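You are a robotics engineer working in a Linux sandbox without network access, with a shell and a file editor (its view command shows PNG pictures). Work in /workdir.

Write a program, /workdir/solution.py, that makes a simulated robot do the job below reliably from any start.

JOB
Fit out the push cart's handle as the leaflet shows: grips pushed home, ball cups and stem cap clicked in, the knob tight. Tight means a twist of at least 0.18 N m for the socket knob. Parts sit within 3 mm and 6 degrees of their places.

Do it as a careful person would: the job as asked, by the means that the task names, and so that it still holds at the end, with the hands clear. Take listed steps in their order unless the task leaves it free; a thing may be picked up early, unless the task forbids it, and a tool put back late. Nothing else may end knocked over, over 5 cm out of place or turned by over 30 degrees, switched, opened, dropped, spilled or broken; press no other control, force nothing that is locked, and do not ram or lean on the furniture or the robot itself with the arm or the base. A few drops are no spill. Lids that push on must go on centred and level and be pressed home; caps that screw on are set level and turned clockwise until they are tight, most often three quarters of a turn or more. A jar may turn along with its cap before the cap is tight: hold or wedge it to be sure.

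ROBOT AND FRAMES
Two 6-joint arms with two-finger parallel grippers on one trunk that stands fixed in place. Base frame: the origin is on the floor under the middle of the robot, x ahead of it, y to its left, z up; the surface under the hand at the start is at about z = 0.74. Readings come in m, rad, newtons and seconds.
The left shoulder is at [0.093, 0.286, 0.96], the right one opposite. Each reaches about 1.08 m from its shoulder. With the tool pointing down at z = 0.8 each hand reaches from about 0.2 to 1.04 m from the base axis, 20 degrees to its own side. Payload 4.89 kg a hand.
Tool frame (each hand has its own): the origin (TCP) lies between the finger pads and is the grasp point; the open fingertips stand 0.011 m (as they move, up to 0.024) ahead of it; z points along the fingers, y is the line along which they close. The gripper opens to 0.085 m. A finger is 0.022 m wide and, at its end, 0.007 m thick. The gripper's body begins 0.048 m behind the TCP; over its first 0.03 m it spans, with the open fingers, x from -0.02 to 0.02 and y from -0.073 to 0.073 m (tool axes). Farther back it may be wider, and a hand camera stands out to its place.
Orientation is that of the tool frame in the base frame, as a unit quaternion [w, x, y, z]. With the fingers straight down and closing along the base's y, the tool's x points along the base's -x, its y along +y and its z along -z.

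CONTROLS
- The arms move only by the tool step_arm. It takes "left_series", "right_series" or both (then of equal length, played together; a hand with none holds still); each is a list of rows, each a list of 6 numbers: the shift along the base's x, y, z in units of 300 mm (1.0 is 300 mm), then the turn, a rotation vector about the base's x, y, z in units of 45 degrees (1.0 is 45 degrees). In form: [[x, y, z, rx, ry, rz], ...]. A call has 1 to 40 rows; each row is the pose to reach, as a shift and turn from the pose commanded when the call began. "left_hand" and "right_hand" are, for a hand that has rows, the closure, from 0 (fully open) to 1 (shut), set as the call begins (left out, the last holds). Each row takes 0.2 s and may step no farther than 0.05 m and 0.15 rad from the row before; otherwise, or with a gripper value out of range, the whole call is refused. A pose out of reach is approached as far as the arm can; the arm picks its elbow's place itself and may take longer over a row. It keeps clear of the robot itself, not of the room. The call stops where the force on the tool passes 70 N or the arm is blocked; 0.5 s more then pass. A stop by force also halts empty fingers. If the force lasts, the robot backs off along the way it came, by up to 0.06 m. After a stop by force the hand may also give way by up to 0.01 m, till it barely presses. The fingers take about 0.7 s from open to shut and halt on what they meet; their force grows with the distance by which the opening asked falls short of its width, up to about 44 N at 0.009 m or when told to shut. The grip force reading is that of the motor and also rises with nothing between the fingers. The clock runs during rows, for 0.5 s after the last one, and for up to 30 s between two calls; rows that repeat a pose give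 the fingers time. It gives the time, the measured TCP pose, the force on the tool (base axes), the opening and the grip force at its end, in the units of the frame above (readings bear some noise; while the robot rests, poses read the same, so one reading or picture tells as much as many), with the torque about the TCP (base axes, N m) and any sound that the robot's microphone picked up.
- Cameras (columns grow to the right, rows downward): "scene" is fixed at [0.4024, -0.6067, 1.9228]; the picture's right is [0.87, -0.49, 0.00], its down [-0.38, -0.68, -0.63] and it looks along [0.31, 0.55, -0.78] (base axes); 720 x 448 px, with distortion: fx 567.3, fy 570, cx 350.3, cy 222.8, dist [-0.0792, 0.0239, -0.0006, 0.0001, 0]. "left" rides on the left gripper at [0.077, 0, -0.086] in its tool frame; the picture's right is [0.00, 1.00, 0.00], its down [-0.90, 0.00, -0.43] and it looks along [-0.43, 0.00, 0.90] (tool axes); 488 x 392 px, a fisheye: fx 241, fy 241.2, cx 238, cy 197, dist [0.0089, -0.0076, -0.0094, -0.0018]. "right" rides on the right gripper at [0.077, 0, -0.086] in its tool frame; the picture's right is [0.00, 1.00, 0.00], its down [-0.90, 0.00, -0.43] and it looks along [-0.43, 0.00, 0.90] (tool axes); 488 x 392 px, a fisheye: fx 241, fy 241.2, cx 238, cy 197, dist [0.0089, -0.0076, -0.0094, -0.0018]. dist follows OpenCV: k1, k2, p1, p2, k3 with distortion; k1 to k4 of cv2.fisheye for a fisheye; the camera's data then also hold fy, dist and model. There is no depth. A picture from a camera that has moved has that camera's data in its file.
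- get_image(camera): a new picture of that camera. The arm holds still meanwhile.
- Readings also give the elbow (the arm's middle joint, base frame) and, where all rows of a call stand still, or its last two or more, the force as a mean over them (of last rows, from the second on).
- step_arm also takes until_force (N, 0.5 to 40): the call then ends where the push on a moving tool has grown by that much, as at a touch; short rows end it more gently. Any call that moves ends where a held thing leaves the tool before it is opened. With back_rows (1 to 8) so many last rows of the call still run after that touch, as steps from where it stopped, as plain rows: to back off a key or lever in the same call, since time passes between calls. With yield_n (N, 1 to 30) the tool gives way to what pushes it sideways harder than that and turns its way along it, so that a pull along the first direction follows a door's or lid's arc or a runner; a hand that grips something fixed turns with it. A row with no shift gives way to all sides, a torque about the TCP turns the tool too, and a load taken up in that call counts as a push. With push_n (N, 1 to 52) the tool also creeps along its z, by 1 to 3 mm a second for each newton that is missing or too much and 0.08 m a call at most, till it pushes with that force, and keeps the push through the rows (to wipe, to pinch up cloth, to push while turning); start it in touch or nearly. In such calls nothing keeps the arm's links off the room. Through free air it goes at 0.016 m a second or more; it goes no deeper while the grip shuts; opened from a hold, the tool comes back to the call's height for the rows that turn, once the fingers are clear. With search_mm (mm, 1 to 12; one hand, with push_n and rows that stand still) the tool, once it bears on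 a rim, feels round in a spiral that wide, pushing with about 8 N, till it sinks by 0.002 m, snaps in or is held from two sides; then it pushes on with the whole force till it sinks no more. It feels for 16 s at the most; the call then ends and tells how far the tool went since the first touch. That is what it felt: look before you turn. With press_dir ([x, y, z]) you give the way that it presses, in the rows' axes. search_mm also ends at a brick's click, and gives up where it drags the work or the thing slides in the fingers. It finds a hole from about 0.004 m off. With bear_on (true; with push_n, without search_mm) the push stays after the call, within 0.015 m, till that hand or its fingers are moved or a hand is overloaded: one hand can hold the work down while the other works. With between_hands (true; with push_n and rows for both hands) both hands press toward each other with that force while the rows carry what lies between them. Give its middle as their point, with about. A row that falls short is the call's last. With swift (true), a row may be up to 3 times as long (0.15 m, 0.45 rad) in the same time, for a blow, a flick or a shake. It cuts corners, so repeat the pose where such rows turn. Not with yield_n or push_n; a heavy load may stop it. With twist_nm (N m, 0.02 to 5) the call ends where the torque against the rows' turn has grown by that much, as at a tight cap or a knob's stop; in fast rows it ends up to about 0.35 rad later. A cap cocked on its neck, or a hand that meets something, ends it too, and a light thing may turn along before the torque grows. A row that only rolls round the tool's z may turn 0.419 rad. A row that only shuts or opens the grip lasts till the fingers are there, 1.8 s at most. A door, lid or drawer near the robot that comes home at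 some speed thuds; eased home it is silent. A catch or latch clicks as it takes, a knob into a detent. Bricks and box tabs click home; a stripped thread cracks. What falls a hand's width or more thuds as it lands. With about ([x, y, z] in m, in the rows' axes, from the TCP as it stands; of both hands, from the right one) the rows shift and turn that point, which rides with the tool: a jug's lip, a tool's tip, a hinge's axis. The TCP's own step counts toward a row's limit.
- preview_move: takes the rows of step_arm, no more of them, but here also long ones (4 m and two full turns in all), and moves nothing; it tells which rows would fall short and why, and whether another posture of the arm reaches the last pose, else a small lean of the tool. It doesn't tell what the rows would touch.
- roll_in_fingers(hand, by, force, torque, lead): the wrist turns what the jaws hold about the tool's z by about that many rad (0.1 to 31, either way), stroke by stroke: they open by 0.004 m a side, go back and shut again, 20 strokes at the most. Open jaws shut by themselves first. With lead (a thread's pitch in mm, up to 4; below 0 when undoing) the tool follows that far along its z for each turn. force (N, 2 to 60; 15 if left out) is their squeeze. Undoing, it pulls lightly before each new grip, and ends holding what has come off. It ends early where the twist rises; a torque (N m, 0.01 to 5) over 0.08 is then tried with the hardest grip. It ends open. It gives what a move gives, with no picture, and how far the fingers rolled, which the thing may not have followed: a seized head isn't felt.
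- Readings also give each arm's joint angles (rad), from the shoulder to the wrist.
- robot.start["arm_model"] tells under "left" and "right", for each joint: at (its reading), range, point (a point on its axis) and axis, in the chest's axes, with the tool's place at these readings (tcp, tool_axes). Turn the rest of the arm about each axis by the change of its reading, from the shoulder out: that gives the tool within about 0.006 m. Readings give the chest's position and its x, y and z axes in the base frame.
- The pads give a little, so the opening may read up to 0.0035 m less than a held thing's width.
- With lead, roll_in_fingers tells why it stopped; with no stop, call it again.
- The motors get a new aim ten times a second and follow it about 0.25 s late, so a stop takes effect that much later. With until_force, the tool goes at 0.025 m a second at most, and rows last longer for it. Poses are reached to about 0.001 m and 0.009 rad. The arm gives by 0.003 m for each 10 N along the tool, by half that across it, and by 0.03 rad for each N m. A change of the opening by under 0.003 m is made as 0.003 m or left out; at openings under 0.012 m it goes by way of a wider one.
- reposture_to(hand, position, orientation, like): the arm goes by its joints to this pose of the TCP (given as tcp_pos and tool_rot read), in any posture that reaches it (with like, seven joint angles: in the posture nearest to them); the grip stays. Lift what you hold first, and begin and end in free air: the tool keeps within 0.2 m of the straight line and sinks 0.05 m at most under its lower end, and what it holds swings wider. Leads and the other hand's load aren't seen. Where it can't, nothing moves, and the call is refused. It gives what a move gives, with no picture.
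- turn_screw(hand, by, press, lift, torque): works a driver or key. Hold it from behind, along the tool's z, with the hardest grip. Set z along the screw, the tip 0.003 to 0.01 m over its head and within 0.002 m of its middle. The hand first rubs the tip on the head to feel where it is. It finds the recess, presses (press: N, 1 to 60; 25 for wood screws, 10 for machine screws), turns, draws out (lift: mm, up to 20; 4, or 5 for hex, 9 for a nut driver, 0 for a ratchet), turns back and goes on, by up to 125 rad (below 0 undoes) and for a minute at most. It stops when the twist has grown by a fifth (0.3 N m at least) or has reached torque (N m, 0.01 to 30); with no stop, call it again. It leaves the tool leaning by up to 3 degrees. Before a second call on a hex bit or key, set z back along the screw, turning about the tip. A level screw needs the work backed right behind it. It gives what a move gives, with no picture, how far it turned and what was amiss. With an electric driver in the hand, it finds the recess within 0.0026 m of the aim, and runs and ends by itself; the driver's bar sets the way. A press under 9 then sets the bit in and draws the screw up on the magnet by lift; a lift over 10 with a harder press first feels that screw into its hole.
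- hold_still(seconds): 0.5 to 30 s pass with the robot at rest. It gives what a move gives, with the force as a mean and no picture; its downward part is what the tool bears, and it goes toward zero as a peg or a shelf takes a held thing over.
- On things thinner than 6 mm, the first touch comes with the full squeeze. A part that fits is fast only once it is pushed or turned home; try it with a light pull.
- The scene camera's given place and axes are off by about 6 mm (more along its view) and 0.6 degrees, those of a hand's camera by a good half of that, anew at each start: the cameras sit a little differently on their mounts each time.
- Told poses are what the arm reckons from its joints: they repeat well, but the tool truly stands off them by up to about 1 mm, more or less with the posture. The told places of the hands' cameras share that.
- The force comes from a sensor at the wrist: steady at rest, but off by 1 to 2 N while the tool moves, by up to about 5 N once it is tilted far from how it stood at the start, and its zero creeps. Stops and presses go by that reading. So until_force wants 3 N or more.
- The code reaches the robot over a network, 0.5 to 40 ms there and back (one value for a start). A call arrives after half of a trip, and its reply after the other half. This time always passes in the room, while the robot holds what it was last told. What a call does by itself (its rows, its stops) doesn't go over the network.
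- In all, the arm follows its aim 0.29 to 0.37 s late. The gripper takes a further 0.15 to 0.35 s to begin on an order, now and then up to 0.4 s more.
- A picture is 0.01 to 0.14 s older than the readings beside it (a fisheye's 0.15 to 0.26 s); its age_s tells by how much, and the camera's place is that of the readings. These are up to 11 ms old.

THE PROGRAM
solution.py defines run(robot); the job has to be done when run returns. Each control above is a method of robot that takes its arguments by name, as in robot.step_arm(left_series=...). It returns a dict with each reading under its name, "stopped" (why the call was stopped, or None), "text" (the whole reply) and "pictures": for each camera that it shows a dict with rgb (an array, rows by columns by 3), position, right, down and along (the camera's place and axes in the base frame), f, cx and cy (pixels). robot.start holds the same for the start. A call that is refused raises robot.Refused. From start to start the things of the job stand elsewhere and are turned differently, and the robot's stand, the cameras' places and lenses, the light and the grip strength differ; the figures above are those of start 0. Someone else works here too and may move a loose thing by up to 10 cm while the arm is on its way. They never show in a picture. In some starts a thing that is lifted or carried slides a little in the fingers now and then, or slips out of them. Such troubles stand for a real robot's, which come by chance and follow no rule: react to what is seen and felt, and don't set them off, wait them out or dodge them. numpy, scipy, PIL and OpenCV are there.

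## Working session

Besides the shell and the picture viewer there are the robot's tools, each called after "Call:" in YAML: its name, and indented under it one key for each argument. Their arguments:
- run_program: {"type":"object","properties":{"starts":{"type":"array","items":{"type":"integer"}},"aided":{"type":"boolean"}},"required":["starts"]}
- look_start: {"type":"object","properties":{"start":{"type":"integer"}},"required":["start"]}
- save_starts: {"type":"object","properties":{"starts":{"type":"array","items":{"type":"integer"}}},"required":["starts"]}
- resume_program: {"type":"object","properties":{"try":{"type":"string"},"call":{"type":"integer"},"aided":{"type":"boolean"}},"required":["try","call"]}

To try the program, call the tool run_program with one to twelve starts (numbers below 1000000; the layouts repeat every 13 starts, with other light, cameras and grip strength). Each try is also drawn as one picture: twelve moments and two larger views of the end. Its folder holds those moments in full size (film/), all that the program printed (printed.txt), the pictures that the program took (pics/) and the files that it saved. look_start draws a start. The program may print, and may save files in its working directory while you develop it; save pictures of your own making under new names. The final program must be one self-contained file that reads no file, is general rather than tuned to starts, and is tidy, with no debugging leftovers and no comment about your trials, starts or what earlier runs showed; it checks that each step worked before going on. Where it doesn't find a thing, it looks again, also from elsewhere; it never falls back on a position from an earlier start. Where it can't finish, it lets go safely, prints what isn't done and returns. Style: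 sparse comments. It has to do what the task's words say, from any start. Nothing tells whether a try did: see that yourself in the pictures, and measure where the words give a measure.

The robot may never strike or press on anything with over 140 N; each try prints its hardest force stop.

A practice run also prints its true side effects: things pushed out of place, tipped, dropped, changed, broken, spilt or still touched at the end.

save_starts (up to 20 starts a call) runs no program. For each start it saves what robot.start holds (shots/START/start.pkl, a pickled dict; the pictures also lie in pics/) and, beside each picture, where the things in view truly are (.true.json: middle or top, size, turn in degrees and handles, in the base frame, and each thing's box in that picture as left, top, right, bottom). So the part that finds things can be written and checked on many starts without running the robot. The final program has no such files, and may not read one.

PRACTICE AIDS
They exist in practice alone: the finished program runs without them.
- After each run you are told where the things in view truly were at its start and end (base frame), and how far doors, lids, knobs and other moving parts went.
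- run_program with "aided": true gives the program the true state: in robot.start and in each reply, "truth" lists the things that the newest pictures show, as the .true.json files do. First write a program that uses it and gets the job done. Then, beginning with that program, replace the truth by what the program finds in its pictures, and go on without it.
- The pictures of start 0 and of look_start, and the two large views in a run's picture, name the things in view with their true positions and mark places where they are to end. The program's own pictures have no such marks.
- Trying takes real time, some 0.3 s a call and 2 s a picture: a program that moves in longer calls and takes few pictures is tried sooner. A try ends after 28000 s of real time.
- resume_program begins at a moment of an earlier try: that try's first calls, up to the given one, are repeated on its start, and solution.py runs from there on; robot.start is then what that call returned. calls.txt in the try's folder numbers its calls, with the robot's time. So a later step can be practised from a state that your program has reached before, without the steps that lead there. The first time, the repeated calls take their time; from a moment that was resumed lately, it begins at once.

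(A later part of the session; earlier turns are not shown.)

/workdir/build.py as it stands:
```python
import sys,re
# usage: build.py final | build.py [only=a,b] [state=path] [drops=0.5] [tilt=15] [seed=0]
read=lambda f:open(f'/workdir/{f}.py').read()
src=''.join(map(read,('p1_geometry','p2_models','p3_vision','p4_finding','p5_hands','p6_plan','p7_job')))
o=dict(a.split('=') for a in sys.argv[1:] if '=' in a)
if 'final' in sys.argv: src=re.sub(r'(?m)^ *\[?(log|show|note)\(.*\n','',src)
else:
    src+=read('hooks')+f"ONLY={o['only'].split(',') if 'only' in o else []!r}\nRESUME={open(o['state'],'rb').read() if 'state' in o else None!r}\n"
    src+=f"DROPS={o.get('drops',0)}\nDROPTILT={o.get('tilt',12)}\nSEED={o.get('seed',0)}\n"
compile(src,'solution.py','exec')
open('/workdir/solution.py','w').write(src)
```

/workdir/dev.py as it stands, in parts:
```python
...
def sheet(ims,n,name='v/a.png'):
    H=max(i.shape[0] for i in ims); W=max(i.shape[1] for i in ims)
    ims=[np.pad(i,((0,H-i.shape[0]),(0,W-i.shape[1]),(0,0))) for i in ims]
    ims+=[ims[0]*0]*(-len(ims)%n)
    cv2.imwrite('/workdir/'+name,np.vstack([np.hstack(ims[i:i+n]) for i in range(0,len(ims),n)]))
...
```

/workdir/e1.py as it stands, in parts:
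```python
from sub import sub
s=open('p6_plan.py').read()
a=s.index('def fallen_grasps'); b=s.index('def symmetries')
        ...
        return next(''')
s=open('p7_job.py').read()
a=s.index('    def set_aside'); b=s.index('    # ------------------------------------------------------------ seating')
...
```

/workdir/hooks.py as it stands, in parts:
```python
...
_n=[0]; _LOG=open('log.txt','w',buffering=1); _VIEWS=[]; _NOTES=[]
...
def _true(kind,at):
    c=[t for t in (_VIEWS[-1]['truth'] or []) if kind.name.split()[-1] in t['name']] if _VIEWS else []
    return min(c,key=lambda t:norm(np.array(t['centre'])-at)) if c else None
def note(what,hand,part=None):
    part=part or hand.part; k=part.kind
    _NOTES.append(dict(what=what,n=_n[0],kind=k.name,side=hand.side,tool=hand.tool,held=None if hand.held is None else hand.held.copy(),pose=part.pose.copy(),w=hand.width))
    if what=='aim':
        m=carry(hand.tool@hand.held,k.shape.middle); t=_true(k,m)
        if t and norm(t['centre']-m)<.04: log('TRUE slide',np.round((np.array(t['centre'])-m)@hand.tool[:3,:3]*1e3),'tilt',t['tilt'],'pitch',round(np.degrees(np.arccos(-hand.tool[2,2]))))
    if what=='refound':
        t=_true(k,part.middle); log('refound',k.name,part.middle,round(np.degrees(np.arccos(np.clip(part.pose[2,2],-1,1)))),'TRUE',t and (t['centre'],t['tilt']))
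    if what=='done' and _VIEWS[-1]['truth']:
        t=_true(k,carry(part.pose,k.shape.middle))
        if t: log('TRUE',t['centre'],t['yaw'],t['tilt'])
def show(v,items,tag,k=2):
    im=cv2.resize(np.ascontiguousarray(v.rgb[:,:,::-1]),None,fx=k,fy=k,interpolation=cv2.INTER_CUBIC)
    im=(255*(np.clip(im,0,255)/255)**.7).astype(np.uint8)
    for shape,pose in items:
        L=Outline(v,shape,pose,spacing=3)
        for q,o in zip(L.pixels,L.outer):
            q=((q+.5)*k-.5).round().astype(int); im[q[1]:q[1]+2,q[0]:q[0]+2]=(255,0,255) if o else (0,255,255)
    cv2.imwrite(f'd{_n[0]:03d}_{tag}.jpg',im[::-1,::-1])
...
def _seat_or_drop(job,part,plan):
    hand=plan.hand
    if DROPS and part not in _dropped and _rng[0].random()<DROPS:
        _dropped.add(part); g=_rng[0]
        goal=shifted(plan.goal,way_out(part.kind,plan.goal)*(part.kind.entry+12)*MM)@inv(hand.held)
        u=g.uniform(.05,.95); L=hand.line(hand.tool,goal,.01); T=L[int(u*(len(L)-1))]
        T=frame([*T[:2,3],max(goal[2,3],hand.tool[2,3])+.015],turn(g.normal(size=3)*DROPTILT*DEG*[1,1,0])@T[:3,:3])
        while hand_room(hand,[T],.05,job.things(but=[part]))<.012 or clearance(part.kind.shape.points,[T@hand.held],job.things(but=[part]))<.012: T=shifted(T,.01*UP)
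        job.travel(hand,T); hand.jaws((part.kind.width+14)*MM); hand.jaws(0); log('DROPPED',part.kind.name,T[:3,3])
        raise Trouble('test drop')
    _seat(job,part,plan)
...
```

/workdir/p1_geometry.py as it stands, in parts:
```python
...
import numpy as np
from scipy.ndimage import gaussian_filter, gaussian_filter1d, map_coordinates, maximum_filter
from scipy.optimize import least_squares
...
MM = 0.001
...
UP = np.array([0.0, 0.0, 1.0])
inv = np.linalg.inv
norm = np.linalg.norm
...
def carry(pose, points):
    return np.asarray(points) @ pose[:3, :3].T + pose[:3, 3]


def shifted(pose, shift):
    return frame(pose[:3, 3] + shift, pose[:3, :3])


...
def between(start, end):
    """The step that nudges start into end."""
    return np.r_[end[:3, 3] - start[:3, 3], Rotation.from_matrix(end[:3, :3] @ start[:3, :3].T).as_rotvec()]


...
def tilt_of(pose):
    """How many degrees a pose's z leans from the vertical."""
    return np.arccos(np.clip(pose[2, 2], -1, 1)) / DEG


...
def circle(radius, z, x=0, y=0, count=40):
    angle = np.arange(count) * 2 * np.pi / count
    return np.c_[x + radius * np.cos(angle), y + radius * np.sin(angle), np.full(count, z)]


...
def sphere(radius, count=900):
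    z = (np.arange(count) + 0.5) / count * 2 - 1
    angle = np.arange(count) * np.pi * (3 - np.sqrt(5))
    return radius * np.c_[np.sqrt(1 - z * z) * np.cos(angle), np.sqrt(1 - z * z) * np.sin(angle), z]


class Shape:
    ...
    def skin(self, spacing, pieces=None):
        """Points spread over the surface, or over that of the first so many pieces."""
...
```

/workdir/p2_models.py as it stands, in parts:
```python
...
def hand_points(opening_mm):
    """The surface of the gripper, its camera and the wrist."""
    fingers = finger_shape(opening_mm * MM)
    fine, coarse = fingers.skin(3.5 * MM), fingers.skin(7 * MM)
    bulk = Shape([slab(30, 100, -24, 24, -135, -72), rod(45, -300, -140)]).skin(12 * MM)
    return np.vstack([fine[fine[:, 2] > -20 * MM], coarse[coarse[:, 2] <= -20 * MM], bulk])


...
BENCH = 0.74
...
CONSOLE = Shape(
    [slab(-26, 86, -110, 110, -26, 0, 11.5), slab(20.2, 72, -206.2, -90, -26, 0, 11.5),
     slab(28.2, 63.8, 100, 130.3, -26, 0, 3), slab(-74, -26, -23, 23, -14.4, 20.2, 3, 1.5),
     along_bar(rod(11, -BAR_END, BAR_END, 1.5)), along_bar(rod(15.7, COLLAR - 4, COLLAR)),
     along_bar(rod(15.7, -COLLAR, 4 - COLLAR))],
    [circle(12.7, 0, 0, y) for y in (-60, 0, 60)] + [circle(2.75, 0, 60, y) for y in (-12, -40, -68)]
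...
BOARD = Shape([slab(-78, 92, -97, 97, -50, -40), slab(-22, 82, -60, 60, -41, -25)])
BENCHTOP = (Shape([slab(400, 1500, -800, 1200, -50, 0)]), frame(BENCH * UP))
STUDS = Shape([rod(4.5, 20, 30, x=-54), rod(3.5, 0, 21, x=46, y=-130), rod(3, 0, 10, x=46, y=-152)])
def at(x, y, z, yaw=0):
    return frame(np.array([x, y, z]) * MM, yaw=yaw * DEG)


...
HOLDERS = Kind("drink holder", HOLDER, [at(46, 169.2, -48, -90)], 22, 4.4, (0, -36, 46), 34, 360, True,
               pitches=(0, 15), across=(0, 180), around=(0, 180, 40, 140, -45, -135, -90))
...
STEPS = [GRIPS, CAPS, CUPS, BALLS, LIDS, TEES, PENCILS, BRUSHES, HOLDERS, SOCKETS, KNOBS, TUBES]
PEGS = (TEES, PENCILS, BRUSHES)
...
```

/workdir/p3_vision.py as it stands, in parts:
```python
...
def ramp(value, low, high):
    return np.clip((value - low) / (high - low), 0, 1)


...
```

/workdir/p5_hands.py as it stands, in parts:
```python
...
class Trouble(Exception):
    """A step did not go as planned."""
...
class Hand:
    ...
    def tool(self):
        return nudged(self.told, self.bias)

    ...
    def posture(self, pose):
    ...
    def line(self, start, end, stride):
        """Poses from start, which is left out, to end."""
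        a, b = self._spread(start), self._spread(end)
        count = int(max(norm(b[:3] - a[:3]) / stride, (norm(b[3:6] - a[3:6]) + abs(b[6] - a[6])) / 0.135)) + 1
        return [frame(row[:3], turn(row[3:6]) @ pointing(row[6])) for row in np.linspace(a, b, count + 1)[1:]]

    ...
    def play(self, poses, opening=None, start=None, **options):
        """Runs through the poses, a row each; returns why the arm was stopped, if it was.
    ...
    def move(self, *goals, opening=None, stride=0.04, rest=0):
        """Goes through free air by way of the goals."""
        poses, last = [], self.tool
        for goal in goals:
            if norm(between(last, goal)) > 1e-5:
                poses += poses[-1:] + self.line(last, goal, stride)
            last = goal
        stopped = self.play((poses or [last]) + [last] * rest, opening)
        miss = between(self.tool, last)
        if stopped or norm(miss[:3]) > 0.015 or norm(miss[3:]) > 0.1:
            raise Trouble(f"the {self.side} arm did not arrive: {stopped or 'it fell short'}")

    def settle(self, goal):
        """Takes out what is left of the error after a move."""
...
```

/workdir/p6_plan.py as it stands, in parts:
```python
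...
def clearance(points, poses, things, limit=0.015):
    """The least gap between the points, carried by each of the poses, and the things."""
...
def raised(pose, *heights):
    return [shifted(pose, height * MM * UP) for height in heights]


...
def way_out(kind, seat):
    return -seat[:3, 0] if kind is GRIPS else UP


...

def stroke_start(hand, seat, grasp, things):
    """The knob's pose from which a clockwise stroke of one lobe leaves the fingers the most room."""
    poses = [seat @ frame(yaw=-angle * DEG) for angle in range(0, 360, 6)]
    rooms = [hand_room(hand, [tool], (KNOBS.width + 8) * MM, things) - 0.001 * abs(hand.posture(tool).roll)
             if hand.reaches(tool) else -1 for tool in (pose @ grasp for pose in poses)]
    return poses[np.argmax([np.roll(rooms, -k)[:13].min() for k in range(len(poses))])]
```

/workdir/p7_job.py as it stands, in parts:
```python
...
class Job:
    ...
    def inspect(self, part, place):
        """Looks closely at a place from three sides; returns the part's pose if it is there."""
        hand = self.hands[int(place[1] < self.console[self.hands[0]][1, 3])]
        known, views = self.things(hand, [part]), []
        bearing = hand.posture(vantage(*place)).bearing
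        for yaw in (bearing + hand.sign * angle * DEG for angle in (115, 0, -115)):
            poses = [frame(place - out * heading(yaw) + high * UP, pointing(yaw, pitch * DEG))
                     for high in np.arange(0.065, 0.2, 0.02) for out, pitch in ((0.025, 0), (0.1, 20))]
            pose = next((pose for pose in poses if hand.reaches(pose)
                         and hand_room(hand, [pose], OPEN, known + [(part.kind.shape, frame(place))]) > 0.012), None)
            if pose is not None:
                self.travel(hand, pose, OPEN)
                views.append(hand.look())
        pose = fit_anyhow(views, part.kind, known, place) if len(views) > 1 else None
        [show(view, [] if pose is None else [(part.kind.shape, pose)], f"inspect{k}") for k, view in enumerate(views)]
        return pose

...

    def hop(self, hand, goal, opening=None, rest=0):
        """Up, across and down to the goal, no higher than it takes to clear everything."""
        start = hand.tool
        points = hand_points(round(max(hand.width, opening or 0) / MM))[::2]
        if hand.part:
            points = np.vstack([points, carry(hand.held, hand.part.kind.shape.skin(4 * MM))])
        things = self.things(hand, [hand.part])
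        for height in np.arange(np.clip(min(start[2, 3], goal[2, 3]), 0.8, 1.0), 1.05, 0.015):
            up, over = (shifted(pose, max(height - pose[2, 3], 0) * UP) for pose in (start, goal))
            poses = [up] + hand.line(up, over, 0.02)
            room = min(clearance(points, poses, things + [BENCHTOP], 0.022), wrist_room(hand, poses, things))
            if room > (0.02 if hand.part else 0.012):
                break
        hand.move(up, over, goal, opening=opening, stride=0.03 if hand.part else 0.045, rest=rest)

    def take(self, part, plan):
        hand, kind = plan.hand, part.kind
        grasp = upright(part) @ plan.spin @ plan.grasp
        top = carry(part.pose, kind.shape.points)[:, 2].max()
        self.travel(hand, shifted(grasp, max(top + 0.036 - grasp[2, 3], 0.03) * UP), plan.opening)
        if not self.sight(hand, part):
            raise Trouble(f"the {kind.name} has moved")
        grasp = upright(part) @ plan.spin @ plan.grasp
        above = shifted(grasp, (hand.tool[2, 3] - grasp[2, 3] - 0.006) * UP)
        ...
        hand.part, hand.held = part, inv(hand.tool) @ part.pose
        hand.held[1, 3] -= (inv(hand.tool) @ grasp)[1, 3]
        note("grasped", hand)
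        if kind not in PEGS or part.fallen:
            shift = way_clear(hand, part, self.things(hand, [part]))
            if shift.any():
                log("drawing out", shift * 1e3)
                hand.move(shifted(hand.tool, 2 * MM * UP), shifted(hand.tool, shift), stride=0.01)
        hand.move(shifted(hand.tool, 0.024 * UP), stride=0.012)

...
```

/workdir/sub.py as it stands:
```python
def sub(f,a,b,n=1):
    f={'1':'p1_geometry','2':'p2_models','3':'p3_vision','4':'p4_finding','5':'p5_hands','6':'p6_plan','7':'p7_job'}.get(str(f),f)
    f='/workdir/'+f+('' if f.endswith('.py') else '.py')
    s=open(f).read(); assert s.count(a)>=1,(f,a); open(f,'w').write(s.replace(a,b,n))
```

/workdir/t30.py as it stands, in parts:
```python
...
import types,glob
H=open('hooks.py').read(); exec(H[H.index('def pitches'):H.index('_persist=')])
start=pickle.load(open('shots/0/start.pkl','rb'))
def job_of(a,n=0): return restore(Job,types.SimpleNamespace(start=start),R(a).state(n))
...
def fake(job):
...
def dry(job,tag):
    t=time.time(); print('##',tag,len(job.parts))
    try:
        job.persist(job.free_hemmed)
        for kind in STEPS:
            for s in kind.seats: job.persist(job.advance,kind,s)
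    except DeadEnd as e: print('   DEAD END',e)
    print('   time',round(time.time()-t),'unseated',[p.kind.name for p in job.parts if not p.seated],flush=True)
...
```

View /workdir/v/a.png

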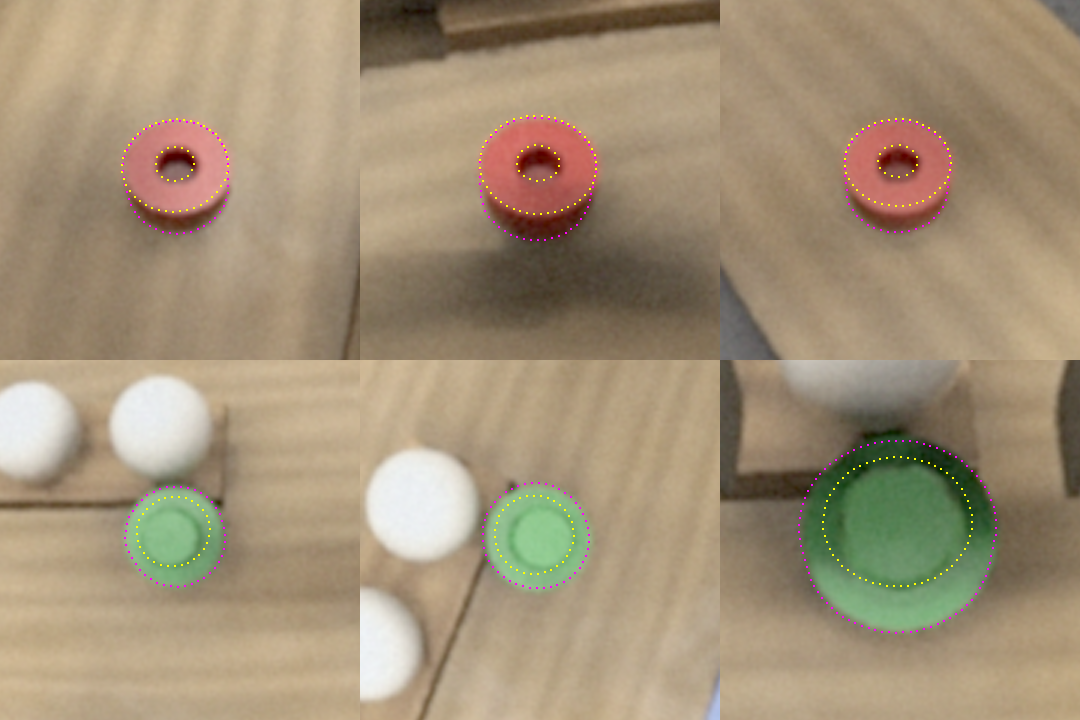

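```bash
cd /workdir && cat > e3.py <<'EOF'
from sub import sub
sub(1,'from scipy.ndimage import gaussian_filter, gaussian_filter1d, map_coordinates, maximum_filter','from scipy.ndimage import gaussian_filter, gaussian_filter1d, map_coordinates, maximum_filter, minimum_filter')
sub(5,'''            last = goal
        stopped = self.play((poses or [last]) + [last] * rest, opening)
        miss = between(self.tool, last)
''','''            last = goal
        self.follow((poses or [last]) + [last] * rest, opening)

    def follow(self, poses, opening=None):
        stopped = self.play(poses, opening)
        miss = between(self.tool, poses[-1])
''')
sub(6,'''def stroke_start(''','''class Relief:
    """A plan of how high the things stand, each widened by a margin."""

    CELL, LOW, SIZE = 4 * MM, np.array([0.2, -0.9]), (320, 500)

    def __init__(self, things):
        top = np.full(self.SIZE, BENCH)
        for shape, pose in things:
            points = carry(pose, shape.skin(self.CELL))
            np.maximum.at(top, self.cells(points), points[:, 2])
        self.top = maximum_filter(top, 7)
        self.foot = minimum_filter(self.top, 17)

    def cells(self, points):
        index = np.clip((points[..., :2] - self.LOW) / self.CELL, 0, np.array(self.SIZE) - 1).astype(int)
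        return index[..., 0], index[..., 1]

    def lift(self, cloud):
        """For each set of points, how far it has to go up to pass over everything."""
        return (self.top[self.cells(cloud)] - cloud[..., 2]).max(-1) + 0.011


def swept(hand, poses, opening):
    """For each pose, points on the hand, on the wrist's housings and on what it holds."""
    points = hand_points(round(opening / MM))[::2]
    if hand.part:
        points = np.vstack([points, carry(hand.held, hand.part.kind.shape.skin(4 * MM))])
    housing = sphere(0.068, 40)
    return np.array([np.vstack([carry(pose, points), *(hand.posture(pose).joints[:, None] + housing)]) for pose in poses])


def high_route(hand, goal, opening, things):
    """The corners of a way up, across and down to the goal."""
    poses = [hand.tool] + hand.line(hand.tool, goal, 0.02)
    needed = Relief(things).lift(swept(hand, poses, opening)) + [pose[2, 3] for pose in poses]
    height = np.clip(needed.max() + 0.004, 0.8, 1.04)
    return [shifted(pose, max(height - pose[2, 3], 0) * UP) for pose in (hand.tool, goal)] + [goal]


def low_route(hand, goal, things, edge):
    """Poses along a curve on which the held part stays close over what is below it, and away from the bench's edge."""
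    poses, relief = [hand.tool] + hand.line(hand.tool, goal, 0.013), Relief(things)
    cloud, places = swept(hand, poses, hand.width), np.array([pose[:3, 3] for pose in poses])
    load = np.array([carry(pose @ hand.held, hand.part.kind.shape.middle) for pose in poses])
    share, span = np.linspace(0, 1, len(poses))[:, None], norm(places[-1, :2] - places[0, :2])
    best = (np.inf, None)
    for x, y in itertools.product(np.linspace(-0.4, 0.4, 9) * span, repeat=2):
        sway = 4 * share * (1 - share) * [x, y, 0]
        needed = maximum_filter(places[:, 2] + relief.lift(cloud + sway[:, None]), 3)
        needed[[0, -1]] = np.maximum(needed[[0, -1]], places[[0, -1], 2])
        heights = np.minimum(np.maximum.accumulate(needed), np.maximum.accumulate(needed[::-1])[::-1])
        sway[:, 2] = np.minimum(heights, 1.04) - places[:, 2]
        track = load + sway
        fall = cloud[..., 2].min(1) + sway[:, 2] - relief.foot[relief.cells(track)]
        risk = (fall + 0.01) * (1 + 3 * ramp(track[:, 0] - edge, 0.2, 0.06))
        cost = risk @ norm(np.gradient(track, axis=0), axis=1)
        bent = [shifted(pose, off) for pose, off in zip(poses, sway)] if cost < best[0] or x == y == 0 else []
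        if bent and (all(map(hand.reaches, bent)) and track[:, 1].max() < 0.56 or x == y == 0 and cost < best[0]):
            best = min(best, (cost, bent), key=lambda entry: entry[0])
    corners = [hand.tool, *best[1], goal]
    return [pose for a, b in zip(corners, corners[1:]) if norm(between(a, b)) > 1e-4 for pose in hand.line(a, b, 0.022)]


def stroke_start(''')
s=open('p7_job.py').read()
a=s.index('    def hop('); b=s.index('    def take(')
sub(7,s[a:b],'''    def hop(self, hand, goal, opening=None, rest=0):
        things = self.things(hand, [hand.part])
        if hand.part:
            hand.follow(low_route(hand, goal, things, self.corner[0]) + [goal] * (rest + 1))
        else:
            corners = high_route(hand, goal, max(hand.width, opening or 0), things)
            hand.move(*corners, opening=opening, stride=0.045, rest=rest)

''')
sub(7,'hand.move(shifted(hand.tool, 0.024 * UP), stride=0.012)','hand.move(shifted(hand.tool, (0.024 if kind in PEGS else 0.012) * UP), stride=0.012)')
s=open('p6_plan.py').read()
sub(6,'''    best = (np.inf, None)
    for x, y in itertools.product(np.linspace(-0.4, 0.4, 9) * span, repeat=2):
''','''    best, route = np.inf, None
    for x, y in itertools.product(sorted(np.arange(-4, 5) / 10 * span, key=abs), repeat=2):
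''')
sub(6,'''        bent = [shifted(pose, off) for pose, off in zip(poses, sway)] if cost < best[0] or x == y == 0 else []
        if bent and (all(map(hand.reaches, bent)) and track[:, 1].max() < 0.56 or x == y == 0 and cost < best[0]):
            best = min(best, (cost, bent), key=lambda entry: entry[0])
    corners = [hand.tool, *best[1], goal]
''','''        bent = list(map(shifted, poses, sway))
        if route is None or cost < best and track[:, 1].max() < 0.56 and all(map(hand.reaches, bent)):
            best, route = cost, bent
    corners = [hand.tool, *route, goal]
''')
EOF
python3 e3.py && cat > t43.py <<'EOF'
__name__='x'
exec(open('t30.py').read())
def log(*a): pass
ims=[]
for a in sys.argv[1:]:
    job=fake(job_of(a)); seat0=job.seat; R0=Relief(job.things()); lines=[]
    def seat(part,plan):
        h=plan.hand; k=part.kind; T=shifted(part.pose@plan.spin@plan.grasp,(.024 if k in PEGS else .012)*UP)
        job.rig.reply={**job.rig.reply,h.side+'_tcp_pos':T[:3,3],h.side+'_tool_rot':np.roll(Rotation.from_matrix(T[:3,:3]).as_quat(),1),h.side+'_gripper_width':k.width*MM}; h.bias=np.zeros(6)
        h.part,h.held=part,inv(plan.grasp); G=shifted(plan.goal,way_out(k,plan.goal)*(k.entry+12)*MM)@plan.grasp
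        t=time.time(); th=job.things(but=[part]); L=low_route(h,G,th,job.corner[0]); P=np.array([carry(p@h.held,k.shape.middle) for p in L]); lines.append(P)
        pts=np.vstack([hand_points(round(k.width)),carry(h.held,k.shape.skin(.004))])
        print(k.name[-6:],len(L),round(time.time()-t,1),[round(1e3*(carry(p@h.held,k.shape.points)[:,2].min()-BENCH)) for p in L[::2]],'clear',round(1e3*min(clearance(pts,[p],th+[BENCHTOP]) for p in L[2:-2])))
        h.part=None; part.pose=plan.goal; part.seated=True
    job.seat=seat; dry(job,a)
    im=cv2.resize(np.clip((R0.top-BENCH)*2500+40,0,255).astype(np.uint8),None,fx=4,fy=4,interpolation=0); im=np.dstack([im]*3)
    for i,P in enumerate(lines):
        for p in P: cv2.circle(im,tuple(((p[1::-1]-R0.LOW[::-1])*1000).astype(int).tolist()),2,(0,int(np.clip(255-(p[2]-BENCH)*2500,0,255)),255),-1)
    ims.append(im[380:900,520:1500][::-1,::-1])
sheet(ims,1)
EOF
python3 t43.py 013_14 013_4 | head -22
```

```text
## 013_14 19
m grip 33 0.4 [31, 27, 27, 25, 22, 18, 16, 15, 15, 17, 21, 24, 29, 48, 70, 73, 36] clear 13
m grip 14 0.1 [12, 12, 12, 12, 33, 73, 55] clear 12
em cap 19 0.3 [12, 12, 12, 22, 38, 77, 81, 90, 90, 91] clear 11
ll cup 37 0.4 [12, 23, 33, 33, 33, 33, 33, 33, 33, 33, 51, 61, 61, 61, 61, 61, 61, 66, 61] clear 11
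ll cup 28 0.2 [12, 12, 12, 12, 12, 33, 51, 61, 61, 61, 61, 61, 71, 71] clear 11
ll cup 12 0.1 [28, 61, 61, 61, 61, 61] clear 11
f ball 47 0.4 [32, 43, 43, 43, 43, 43, 43, 43, 43, 43, 43, 43, 43, 43, 43, 43, 52, 61, 68, 73, 73, 75, 76, 73] clear 11
f ball 40 0.2 [39, 59, 62, 62, 62, 62, 62, 62, 62, 62, 63, 87, 99, 104, 106, 106, 104, 99, 97, 92] clear 12
f ball 27 0.1 [23, 23, 23, 23, 23, 50, 61, 63, 71, 73, 73, 78, 88, 73] clear 11
lid 28 0.4 [12, 12, 12, 12, 12, 12, 54, 61, 61, 61, 61, 73, 91, 76] clear 11
lf tee 29 0.3 [43, 57, 57, 57, 57, 57, 60, 60, 70, 81, 81, 71, 61, 61, 61] clear 11
lf tee 27 0.1 [31, 31, 31, 31, 46, 60, 68, 81, 81, 81, 65, 65, 62, 61] clear 11
lf tee 28 0.1 [43, 57, 57, 57, 57, 57, 57, 57, 60, 60, 70, 81, 81, 61] clear 11
pencil 29 0.3 [31, 31, 31, 31, 31, 31, 46, 60, 68, 70, 81, 81, 81, 61, 61] clear 11
brush 26 0.1 [31, 31, 31, 31, 31, 42, 45, 60, 61, 61, 79, 98, 79] clear 11
holder 25 0.4 [12, 12, 12, 12, 12, 12, 12, 12, 23, 35, 61, 61, 36] clear 11
socket 12 0.1 [28, 61, 60, 60, 70, 81] clear 11
knob 19 0.3 [12, 12, 12, 12, 51, 86, 95, 95, 99, 82] clear 11
a tube 13 0.3 [12, 12, 28, 60, 95, 95, 97] clear 11
   time 17 unseated []
## 013_4 19
```

View /workdir/v/a.png

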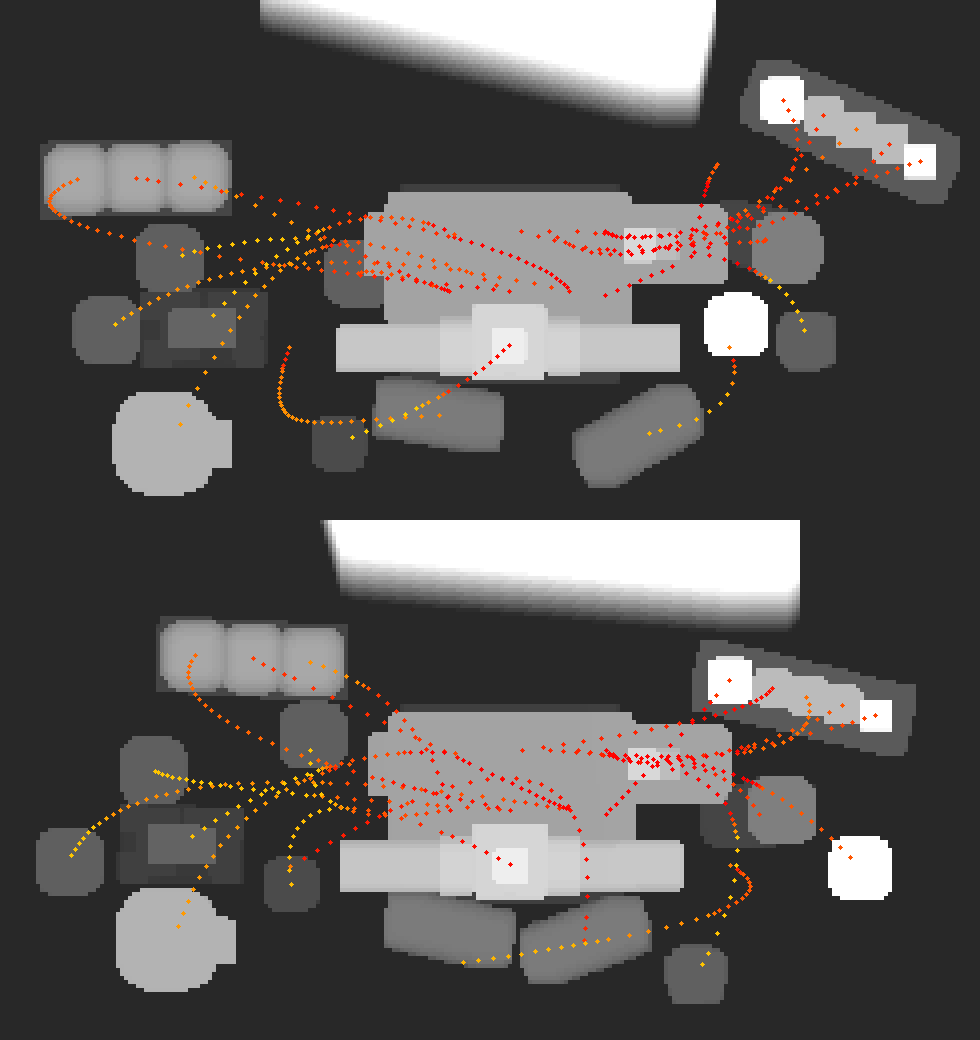

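```bash
cd /workdir && python3 - <<'EOF'
s=open('hooks.py').read()
a=s.index('        u=g.uniform(.05,.95)'); b=s.index("        raise Trouble('test drop')")
s=s[:a]+'''        L=low_route(hand,goal,job.things(hand,[part]),job.corner[0]); k=int(g.uniform(0,.85)*len(L))
        if k: hand.follow(L[:k])
        try: hand.play(L[k:k+5],(part.kind.width+(40 if part.kind is HOLDERS else 16))*MM)
        except Trouble: pass
        log('DROPPED',part.kind.name,carry(hand.tool@hand.held,part.kind.shape.middle),k,len(L))
        part.pose,part.lost,hand.part=hand.tool@hand.held,True,None
        hand.move(*raised(hand.tool,60))
'''+s[b:]
s=s.replace("    if what=='done' and","    if what=='inspected':\n        t=_true(k,part.middle); _NOTES[-1].update(views=part._views,place=part._place,truth=t)\n    if what=='done' and")
open('hooks.py','w').write(s)
from sub import sub
sub(7,'''        [show(view, [] if pose''','''        log("inspected", part.kind.name, place, len(views), None if pose is None else (carry(pose, part.kind.shape.middle).round(4).tolist(), round(tilt_of(pose))), keep(part, place, known, len(views)))
        [show(view, [] if pose''')
s=open('hooks.py').read()
s=s.replace("    if what=='inspected':\n        t=_true(k,part.middle); _NOTES[-1].update(views=part._views,place=part._place,truth=t)\n","")
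s=s.replace("def show(","""def keep(part,place,known,count):
    t=_true(part.kind,place); K={id(k.shape):k.name for k in STEPS}; K.update({id(CONSOLE):'CONSOLE',id(BOARD):'BOARD',id(STUDS):'STUDS'})
    _NOTES.append(dict(what='inspected',n=_n[0],kind=part.kind.name,place=place,views=[int(v['tag']) for v in _VIEWS[-count:]] if count else [],truth=t,
        known=[(K.get(id(s)) or [s.points[i]/MM for i in s.pieces],p.copy()) for s,p in known]))
    return 'TRUE',t and (t['centre'],t['tilt'])
def show(""")
open('hooks.py','w').write(s)
EOF
python3 build.py drops=1
```

```text
(no output)
```

Call:
run_program:
  starts: [1,3,6]
  aided: true

```text
start 1: the program ran to its end; ended at 723 s after 502 calls; force stops 0; side effects: none; picture: runs/014_start1/film.png
truly, at the start (base frame, m): foam grip middle [0.685, 0.16, 0.756], turned -99.0 degrees; foam grip middle [0.664, -0.038, 0.756], turned -60.0 degrees; golf ball middle [0.92, 0.521, 0.77], turned -89.0 degrees; golf ball middle [0.921, 0.463, 0.77], turned -89.0 degrees; golf ball middle [0.922, 0.405, 0.77], turned -89.0 degrees; golf tee middle [0.984, -0.223, 0.772], turned -114.0 degrees; golf tee middle [0.969, -0.256, 0.772], turned -114.0 degrees; golf tee middle [0.954, -0.289, 0.772], turned -114.0 degrees; score pencil middle [0.939, -0.321, 0.789], turned -114.0 degrees; club brush middle [1.0, -0.184, 0.793], turned -114.0 degrees; console lid middle [0.772, 0.395, 0.752], turned -89.0 degrees; drink holder middle [0.657, 0.427, 0.768], turned -89.0 degrees; umbrella socket middle [0.86, -0.166, 0.758], turned -111.0 degrees; umbrella tube middle [0.774, -0.138, 0.795], turned -87.0 degrees; stem cap middle [0.657, 0.261, 0.747], turned -83.0 degrees; ball cup middle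 [0.77, 0.492, 0.751], turned -54.0 degrees
truly, at the end (base frame, m): foam grip middle [0.753, 0.196, 0.791], turned 90.0 degrees; foam grip middle [0.753, -0.016, 0.791], turned -90.0 degrees; golf ball middle [0.92, 0.521, 0.77], turned -89.0 degrees; golf ball middle [0.921, 0.463, 0.77], turned -89.0 degrees; golf ball middle [0.922, 0.405, 0.77], turned -89.0 degrees; golf tee middle [0.984, -0.223, 0.772], turned -114.0 degrees; golf tee middle [0.969, -0.256, 0.772], turned -114.0 degrees; golf tee middle [0.954, -0.289, 0.772], turned -114.0 degrees; score pencil middle [0.939, -0.321, 0.789], turned -114.0 degrees; club brush middle [1.0, -0.184, 0.793], turned -114.0 degrees; console lid middle [0.773, 0.399, 0.752], turned -89.0 degrees; drink holder middle [0.657, 0.427, 0.768], turned -89.0 degrees; umbrella tube middle [0.938, -0.122, 0.795], turned -87.0 degrees; stem cap middle [0.755, 0.09, 0.817], turned -101.0 degrees; ball cup middle [0.809, 0.03, 0.791], turned -46.0 degrees; ball cup middle [0.832, 0.144, 0.801], turned -113.0 degrees
The handle is fitted out.

start 3: the program crashed; ended at 1149 s after 595 calls; force stops 0; side effects: none; picture: runs/014_start3/film.png
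truly, at the start (base frame, m): foam grip middle [0.669, 0.115, 0.756], turned -87.0 degrees; foam grip middle [0.646, -0.015, 0.756], turned -102.0 degrees; golf ball middle [0.99, 0.457, 0.77], turned -63.0 degrees; golf ball middle [1.016, 0.405, 0.77], turned -63.0 degrees; golf ball middle [1.043, 0.354, 0.77], turned -63.0 degrees; golf tee middle [0.919, -0.135, 0.772], turned -96.0 degrees; golf tee middle [0.916, -0.17, 0.772], turned -96.0 degrees; golf tee middle [0.912, -0.206, 0.772], turned -96.0 degrees; score pencil middle [0.907, -0.241, 0.789], turned -96.0 degrees; club brush middle [0.922, -0.092, 0.793], turned -96.0 degrees; console lid middle [0.778, 0.43, 0.752], turned -89.0 degrees; drink holder middle [0.671, 0.421, 0.768], turned -105.0 degrees; umbrella socket middle [0.75, -0.198, 0.758], turned -109.0 degrees; umbrella tube middle [0.637, -0.245, 0.795], turned -93.0 degrees; stem cap middle [0.667, 0.202, 0.747], turned -99.0 degrees; ball cup middle [0.854, 0.522, 0.751], turned -105.0 degrees
truly, at the end (base frame, m): foam grip middle [0.753, 0.196, 0.791], turned 90.0 degrees; foam grip middle [0.753, -0.016, 0.791], turned -90.0 degrees; golf ball middle [0.809, 0.09, 0.817], turned -85.0 degrees; golf ball middle [0.809, 0.03, 0.817], turned -109.0 degrees; golf ball middle [0.959, 0.256, 0.761], turned -67.0 degrees; golf tee middle [0.921, -0.136, 0.771], turned -125.0 degrees; golf tee middle [0.861, -0.097, 0.793], turned -178.0 degrees; golf tee middle [0.912, -0.206, 0.772], turned -96.0 degrees; score pencil middle [0.907, -0.241, 0.789], turned -96.0 degrees; club brush middle [0.922, -0.092, 0.793], turned -96.0 degrees; console lid middle [0.866, 0.145, 0.795], turned 90.0 degrees; drink holder middle [0.671, 0.421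, 0.768], turned -105.0 degrees; umbrella socket middle [0.75, -0.198, 0.758], turned -109.0 degrees; umbrella tube middle [0.637, -0.245, 0.795], turned -93.0 degrees; stem cap middle [0.755, 0.09, 0.817], turned 121.0 degrees; ball cup middle [0.809, 0.03, 0.791], turned -178.0 degrees
Traceback (most recent call last):
  File "solution.py", line 1968, in run
    try: _run(robot)
         ~~~~^^^^^^^
  File "solution.py", line 1857, in run
    job.persist(job.advance, *remaining[0])
    ~~~~~~~~~~~^^^^^^^^^^^^^^^^^^^^^^^^^^^^
  File "solution.py", line 1941, in _persisted
    try: _persist(job,step,*a)
         ~~~~~~~~^^^^^^^^^^^^^
  File "solution.py", line 1828, in persist
    self.recover()
    ~~~~~~~~~~~~^^
  File "solution.py", line 1820, in recover
    if not self.search(part):
           ~~~~~~~~~~~^^^^^^
  File "solution.py", line 1470, in search
    pose = self.inspect(part, lead)
  File "solution.py", line 1447, in inspect
    pose = fit_anyhow(views, part.kind, known, place) if len(views) > 1 else None
           ~~~~~~~~~~^^^^^^^^^^^^^^^^^^^^^^^^^^^^^^^^
  File "solution.py", line 759, in fit_anyhow
    blockers = known + [(SUNK, frame([*pose[:2, 3], BENCH]))] * (kind in PEGS and tilt_of(pose) < 25)
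                       ~~~~~~~~~~~~~~~~~~~~~~~~~~~~~~~~~~~~~~~^~~~~~~~~~~~~~~~~~~~~~~~~~~~~~~~~~~~~~~
TypeError: can't multiply sequence by non-int of type 'numpy.bool'

start 6: the program ran to its end; ended at 773 s after 494 calls; force stops 0; side effects: none; picture: runs/014_start6/film.png
truly, at the start (base frame, m): foam grip middle [0.68, 0.146, 0.756], turned -105.0 degrees; foam grip middle [0.686, -0.011, 0.756], turned -103.0 degrees; golf ball middle [0.934, 0.48, 0.77], turned -70.0 degrees; golf ball middle [0.953, 0.425, 0.77], turned -70.0 degrees; golf ball middle [0.973, 0.37, 0.77], turned -70.0 degrees; golf tee middle [0.938, -0.192, 0.772], turned -97.0 degrees; golf tee middle [0.934, -0.228, 0.772], turned -97.0 degrees; golf tee middle [0.929, -0.264, 0.772], turned -97.0 degrees; score pencil middle [0.924, -0.299, 0.789], turned -97.0 degrees; club brush middle [0.942, -0.15, 0.793], turned -97.0 degrees; console lid middle [0.774, 0.444, 0.752], turned -101.0 degrees; drink holder middle [0.671, 0.444, 0.768], turned -89.0 degrees; umbrella socket middle [0.861, -0.228, 0.758], turned -90.0 degrees; umbrella tube middle [0.746, -0.197, 0.795], turned -127.0 degrees; stem cap middle [0.707, 0.24, 0.747], turned -91.0 degrees; ball cup middle [0.854, 0.509, 0.751], turned -106.0 degrees
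truly, at the end (base frame, m): foam grip middle [0.753, 0.196, 0.791], turned -90.0 degrees; foam grip middle [0.753, -0.016, 0.791], turned -90.0 degrees; golf ball middle [0.934, 0.48, 0.77], turned -70.0 degrees; golf ball middle [0.953, 0.425, 0.77], turned -70.0 degrees; golf ball middle [0.973, 0.37, 0.77], turned -70.0 degrees; golf tee middle [0.938, -0.192, 0.772], turned -97.0 degrees; golf tee middle [0.934, -0.228, 0.772], turned -97.0 degrees; golf tee middle [0.929, -0.264, 0.772], turned -97.0 degrees; score pencil middle [0.924, -0.299, 0.789], turned -97.0 degrees; club brush middle [0.942, -0.15, 0.793], turned -97.0 degrees; console lid middle [0.774, 0.444, 0.752], turned -101.0 degrees; drink holder middle [0.671, 0.444, 0.768], turned -89.0 degrees; umbrella socket middle [0.861, -0.228, 0.758], turned -90.0 degrees; umbrella tube middle [0.757, -0.254, 0.795], turned -127.0 degrees; stem cap middle [0.776, 0.161, 0.801], turned -90.0 degrees; ball cup middle [0.828, 0.094, 0.801], turned -123.0 degrees
The handle is fitted out.
```

```bash
cd /workdir; cat > g.sh <<'EOF'
#!/bin/bash
for d in runs/$1_start${2:-*}; do echo "### $d"; grep -E "TROUBLE|GAVE|aside|inspected|DROPPED|thud|crack|Traceback|drawing" $d/log.txt | grep -v "test drop" | sed 's/^ *[>|] //; s/===== //' | uniq -c | sed 's/^ *1 //; s/^ *//' | cut -c1-${W:-150} | head -${N:-60}; done
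EOF
chmod +x g.sh; N=45 ./g.sh 014
```

```text
### runs/014_start1
inspected foam grip [0.6294, 0.1544, 0.7566] 3 ([0.6298, 0.1545, 0.757], 0) ('TRUE', ([0.628, 0.154, 0.757], 90))
TROUBLE the foam grip has moved
DROPPED foam grip [0.7544, 0.3111, 0.7933] 15 20
inspected foam grip [0.6801, 0.3262, 0.7565] 3 ([0.6803, 0.3259, 0.757], 0) ('TRUE', ([0.679, 0.325, 0.756], 60))
aside umbrella tube right 15.0 [0.9378, -0.1203, 0.74] [-15, -15] 0
DROPPED foam grip [0.7535, -0.1296, 0.7934] 11 14
inspected foam grip [0.7572, -0.1393, 0.7565] 3 ([0.7572, -0.1393, 0.7567], 0) ('TRUE', ([0.757, -0.14, 0.756], 0))
DROPPED stem cap [0.6864, 0.1782, 0.7595] 0 19
inspected stem cap [0.6594, 0.247, 0.7472] 3 ([0.6594, 0.2472, 0.7471], 0) ('TRUE', ([0.658, 0.247, 0.747], 0))
DROPPED ball cup [0.8154, 0.4117, 0.7838] 4 37
inspected ball cup [0.8501, 0.4807, 0.7512] 3 ([0.8497, 0.4805, 0.7527], 178) ('TRUE', ([0.849, 0.48, 0.751], 180))
aside ball cup left 9.7 [0.8107, 0.5432, 0.76] [-45, 46] 90
inspected ball cup [0.8102, 0.5322, 0.761] 3 ([0.8108, 0.5329, 0.7609], 89) ('TRUE', ([0.81, 0.532, 0.76], 90))
aside ball cup left 15.0 [0.81, 0.532, 0.74] [45, -44] 0
DROPPED ball cup [0.8103, 0.0905, 0.8306] 22 28
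11 TROUBLE the right arm did not arrive: it fell short
GAVE UP the right arm did not arrive: it fell short
12 TROUBLE the right arm did not arrive: it fell short
GAVE UP the right arm did not arrive: it fell short
12 TROUBLE the right arm did not arrive: it fell short
GAVE UP the right arm did not arrive: it fell short
12 TROUBLE the right arm did not arrive: it fell short
GAVE UP the right arm did not arrive: it fell short
12 TROUBLE the right arm did not arrive: it fell short
GAVE UP the right arm did not arrive: it fell short
12 TROUBLE the right arm did not arrive: it fell short
GAVE UP the right arm did not arrive: it fell short
12 TROUBLE the right arm did not arrive: it fell short
GAVE UP the right arm did not arrive: it fell short
12 TROUBLE the right arm did not arrive: it fell short
GAVE UP the right arm did not arrive: it fell short
12 TROUBLE the right arm did not arrive: it fell short
GAVE UP the right arm did not arrive: it fell short
12 TROUBLE the right arm did not arrive: it fell short
GAVE UP the right arm did not arrive: it fell short
12 TROUBLE the right arm did not arrive: it fell short
GAVE UP the right arm did not arrive: it fell short
12 TROUBLE the right arm did not arrive: it fell short
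GAVE UP the right arm did not arrive: it fell short
12 TROUBLE the right arm did not arrive: it fell short
GAVE UP the right arm did not arrive: it fell short
12 TROUBLE the right arm did not arrive: it fell short
GAVE UP the right arm did not arrive: it fell short
12 TROUBLE the right arm did not arrive: it fell short
GAVE UP the right arm did not arrive: it fell short
### runs/014_start3
aside knob right 7.2 [0.8467, -0.1674, 0.74] [0, 0] 0
DROPPED foam grip [0.658, 0.2084, 0.7823] 2 27
inspected foam grip [0.6443, 0.1642, 0.7565] 3 ([0.6447, 0.1641, 0.7569], 0) ('TRUE', ([0.644, 0.164, 0.756], 60))
DROPPED foam grip [0.6949, -0.1153, 0.7718] 2 18
inspected foam grip [0.6711, -0.0723, 0.7565] 3 ([0.6715, -0.0723, 0.7567], 0) ('TRUE', ([0.672, -0.073, 0.756], 0))
heard: thud
DROPPED stem cap [0.7561, 0.0904, 0.8385] 13 16
inspected stem cap [0.6802, 0.0583, 0.7472] 3 ([0.6797, 0.0593, 0.7484], 175) ('TRUE', ([0.68, 0.058, 0.747], 180))
aside stem cap left 15.0 [0.6806, 0.0542, 0.7537] [-45, 45] 90
inspected stem cap [0.6831, 0.0597, 0.7472] 3 ([0.683, 0.062, 0.7541], 91) ('TRUE', ([0.684, 0.062, 0.754], 90))
aside stem cap right 8.0 [0.6855, 0.1137, 0.7537] [0, -1] 90
inspected stem cap [0.6882, 0.1169, 0.7472] 3 ([0.687, 0.1183, 0.755], 91) ('TRUE', ([0.686, 0.118, 0.754], 90))
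aside stem cap left 7.8 [0.6837, 0.1207, 0.74] [45, -46] 0
DROPPED ball cup [0.8798, 0.2175, 0.812] 30 50
inspected ball cup [0.8842, 0.2612, 0.7512] 3 ([0.8847, 0.2613, 0.7514], 0) ('TRUE', ([0.884, 0.261, 0.751], 0))
DROPPED ball cup [0.8095, 0.0907, 0.822] 25 31
inspected ball cup [0.8155, 0.1657, 0.806] 3 ([0.8158, 0.1668, 0.8015], 1) ('TRUE', ([0.809, 0.03, 0.791], 0))
TROUBLE the ball cup has moved
DROPPED ball cup [0.8092, 0.1504, 0.8128] 13 17
inspected ball cup [0.8302, 0.1924, 0.8] 3 ([0.8283, 0.1912, 0.8014], 0) ('TRUE', ([0.809, 0.03, 0.791], 0))
DROPPED golf ball [0.9117, 0.3768, 0.7986] 10 35
inspected golf ball [0.9299, 0.4107, 0.77] 3 ([0.9312, 0.4102, 0.762], 0) ('TRUE', ([0.931, 0.409, 0.761], 29))
DROPPED golf ball [0.9306, 0.2916, 0.8076] 11 39
inspected golf ball [0.944, 0.3211, 0.77] 3 ([0.9459, 0.3207, 0.7623], 0) ('TRUE', ([0.945, 0.32, 0.761], 31))
DROPPED golf ball [0.9413, 0.2353, 0.7942] 7 27
inspected golf ball [0.9573, 0.2575, 0.77] 1 None ('TRUE', ([0.959, 0.256, 0.761], 65))
inspected golf ball [1.0223, 0.1153, 0.8] 1 None ('TRUE', ([0.959, 0.256, 0.761], 65))
inspected golf ball [0.9923, 0.1483, 0.761] 1 None ('TRUE', ([0.959, 0.256, 0.761], 65))
inspected golf ball [1.026, -0.014, 0.824] 1 None ('TRUE', ([0.809, 0.03, 0.817], 32))
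inspected golf ball [0.99, 0.064, 0.767] 1 None ('TRUE', ([0.809, 0.03, 0.791], 0))
inspected golf ball [0.955, 0.2563, 0.77] 1 None ('TRUE', ([0.959, 0.256, 0.761], 65))
inspected golf ball [0.9717, 0.0724, 0.791] 1 None ('TRUE', ([0.809, 0.09, 0.817], 29))
inspected golf ball [0.9747, 0.1444, 0.779] 1 None ('TRUE', ([0.959, 0.256, 0.761], 65))
inspected golf ball [1.02, -0.23, 0.821] 1 None ('TRUE', ([0.809, 0.03, 0.817], 32))
inspected golf ball [1.035, -0.032, 0.812] 1 None ('TRUE', ([0.809, 0.03, 0.817], 32))
inspected golf ball [1.02, 0.115, 0.803] 1 None ('TRUE', ([0.959, 0.256, 0.761], 65))
GAVE UP no golf ball was found
DROPPED lid [0.8557, 0.2462, 0.8124] 10 29
inspected lid [0.8436, 0.278, 0.7521] 3 ([0.8437, 0.2776, 0.753], 0) ('TRUE', ([0.843, 0.277, 0.752], 0))
DROPPED golf tee [0.8867, -0.0983, 0.8378] 0 20
inspected golf tee [0.9236, -0.1386, 0.772] 1 None ('TRUE', ([0.921, -0.136, 0.771], 13))
inspected golf tee [0.9227, -0.1373, 0.797] 1 None ('TRUE', ([0.921, -0.136, 0.771], 13))
inspected golf tee [0.9227, -0.0953, 0.815] 1 None ('TRUE', ([0.921, -0.136, 0.771], 13))
DROPPED golf tee [0.8616, -0.0199, 0.8493] 13 26
inspected golf tee [0.9237, -0.1387, 0.772] 1 None ('TRUE', ([0.921, -0.136, 0.771], 13))
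### runs/014_start6
DROPPED foam grip [0.6695, 0.268, 0.7822] 8 30
inspected foam grip [0.6736, 0.2414, 0.7564] 3 ([0.6738, 0.2416, 0.7567], 0) ('TRUE', ([0.674, 0.241, 0.756], 30))
DROPPED foam grip [0.7391, -0.1111, 0.8626] 7 18
inspected foam grip [0.7167, -0.0512, 0.7565] 3 ([0.7152, -0.0718, 0.7734], 22) ('TRUE', ([0.715, -0.071, 0.774], 22))
aside umbrella tube right 15.0 [0.7578, -0.2554, 0.74] [0, 0] 0
TROUBLE the stem cap has moved
DROPPED stem cap [0.7647, 0.1125, 0.8377] 11 18
inspected stem cap [0.774, 0.1605, 0.806] 3 ([0.7742, 0.1618, 0.8016], 90) ('TRUE', ([0.776, 0.161, 0.801], 87))
GAVE UP there is no way to get at the stem cap
DROPPED ball cup [0.8227, 0.0562, 0.8116] 29 46
11 TROUBLE the right arm did not arrive: it fell short
GAVE UP the right arm did not arrive: it fell short
12 TROUBLE the right arm did not arrive: it fell short
GAVE UP the right arm did not arrive: it fell short
12 TROUBLE the right arm did not arrive: it fell short
GAVE UP the right arm did not arrive: it fell short
12 TROUBLE the right arm did not arrive: it fell short
GAVE UP the right arm did not arrive: it fell short
12 TROUBLE the right arm did not arrive: it fell short
GAVE UP the right arm did not arrive: it fell short
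12 TROUBLE the right arm did not arrive: it fell short
GAVE UP the right arm did not arrive: it fell short
12 TROUBLE the right arm did not arrive: it fell short
GAVE UP the right arm did not arrive: it fell short
12 TROUBLE the right arm did not arrive: it fell short
GAVE UP the right arm did not arrive: it fell short
12 TROUBLE the right arm did not arrive: it fell short
GAVE UP the right arm did not arrive: it fell short
12 TROUBLE the right arm did not arrive: it fell short
GAVE UP the right arm did not arrive: it fell short
12 TROUBLE the right arm did not arrive: it fell short
GAVE UP the right arm did not arrive: it fell short
12 TROUBLE the right arm did not arrive: it fell short
GAVE UP the right arm did not arrive: it fell short
12 TROUBLE the right arm did not arrive: it fell short
GAVE UP the right arm did not arrive: it fell short
12 TROUBLE the right arm did not arrive: it fell short
GAVE UP the right arm did not arrive: it fell short
12 TROUBLE the right arm did not arrive: it fell short
GAVE UP the right arm did not arrive: it fell short
12 TROUBLE the right arm did not arrive: it fell short
GAVE UP the right arm did not arrive: it fell short
```

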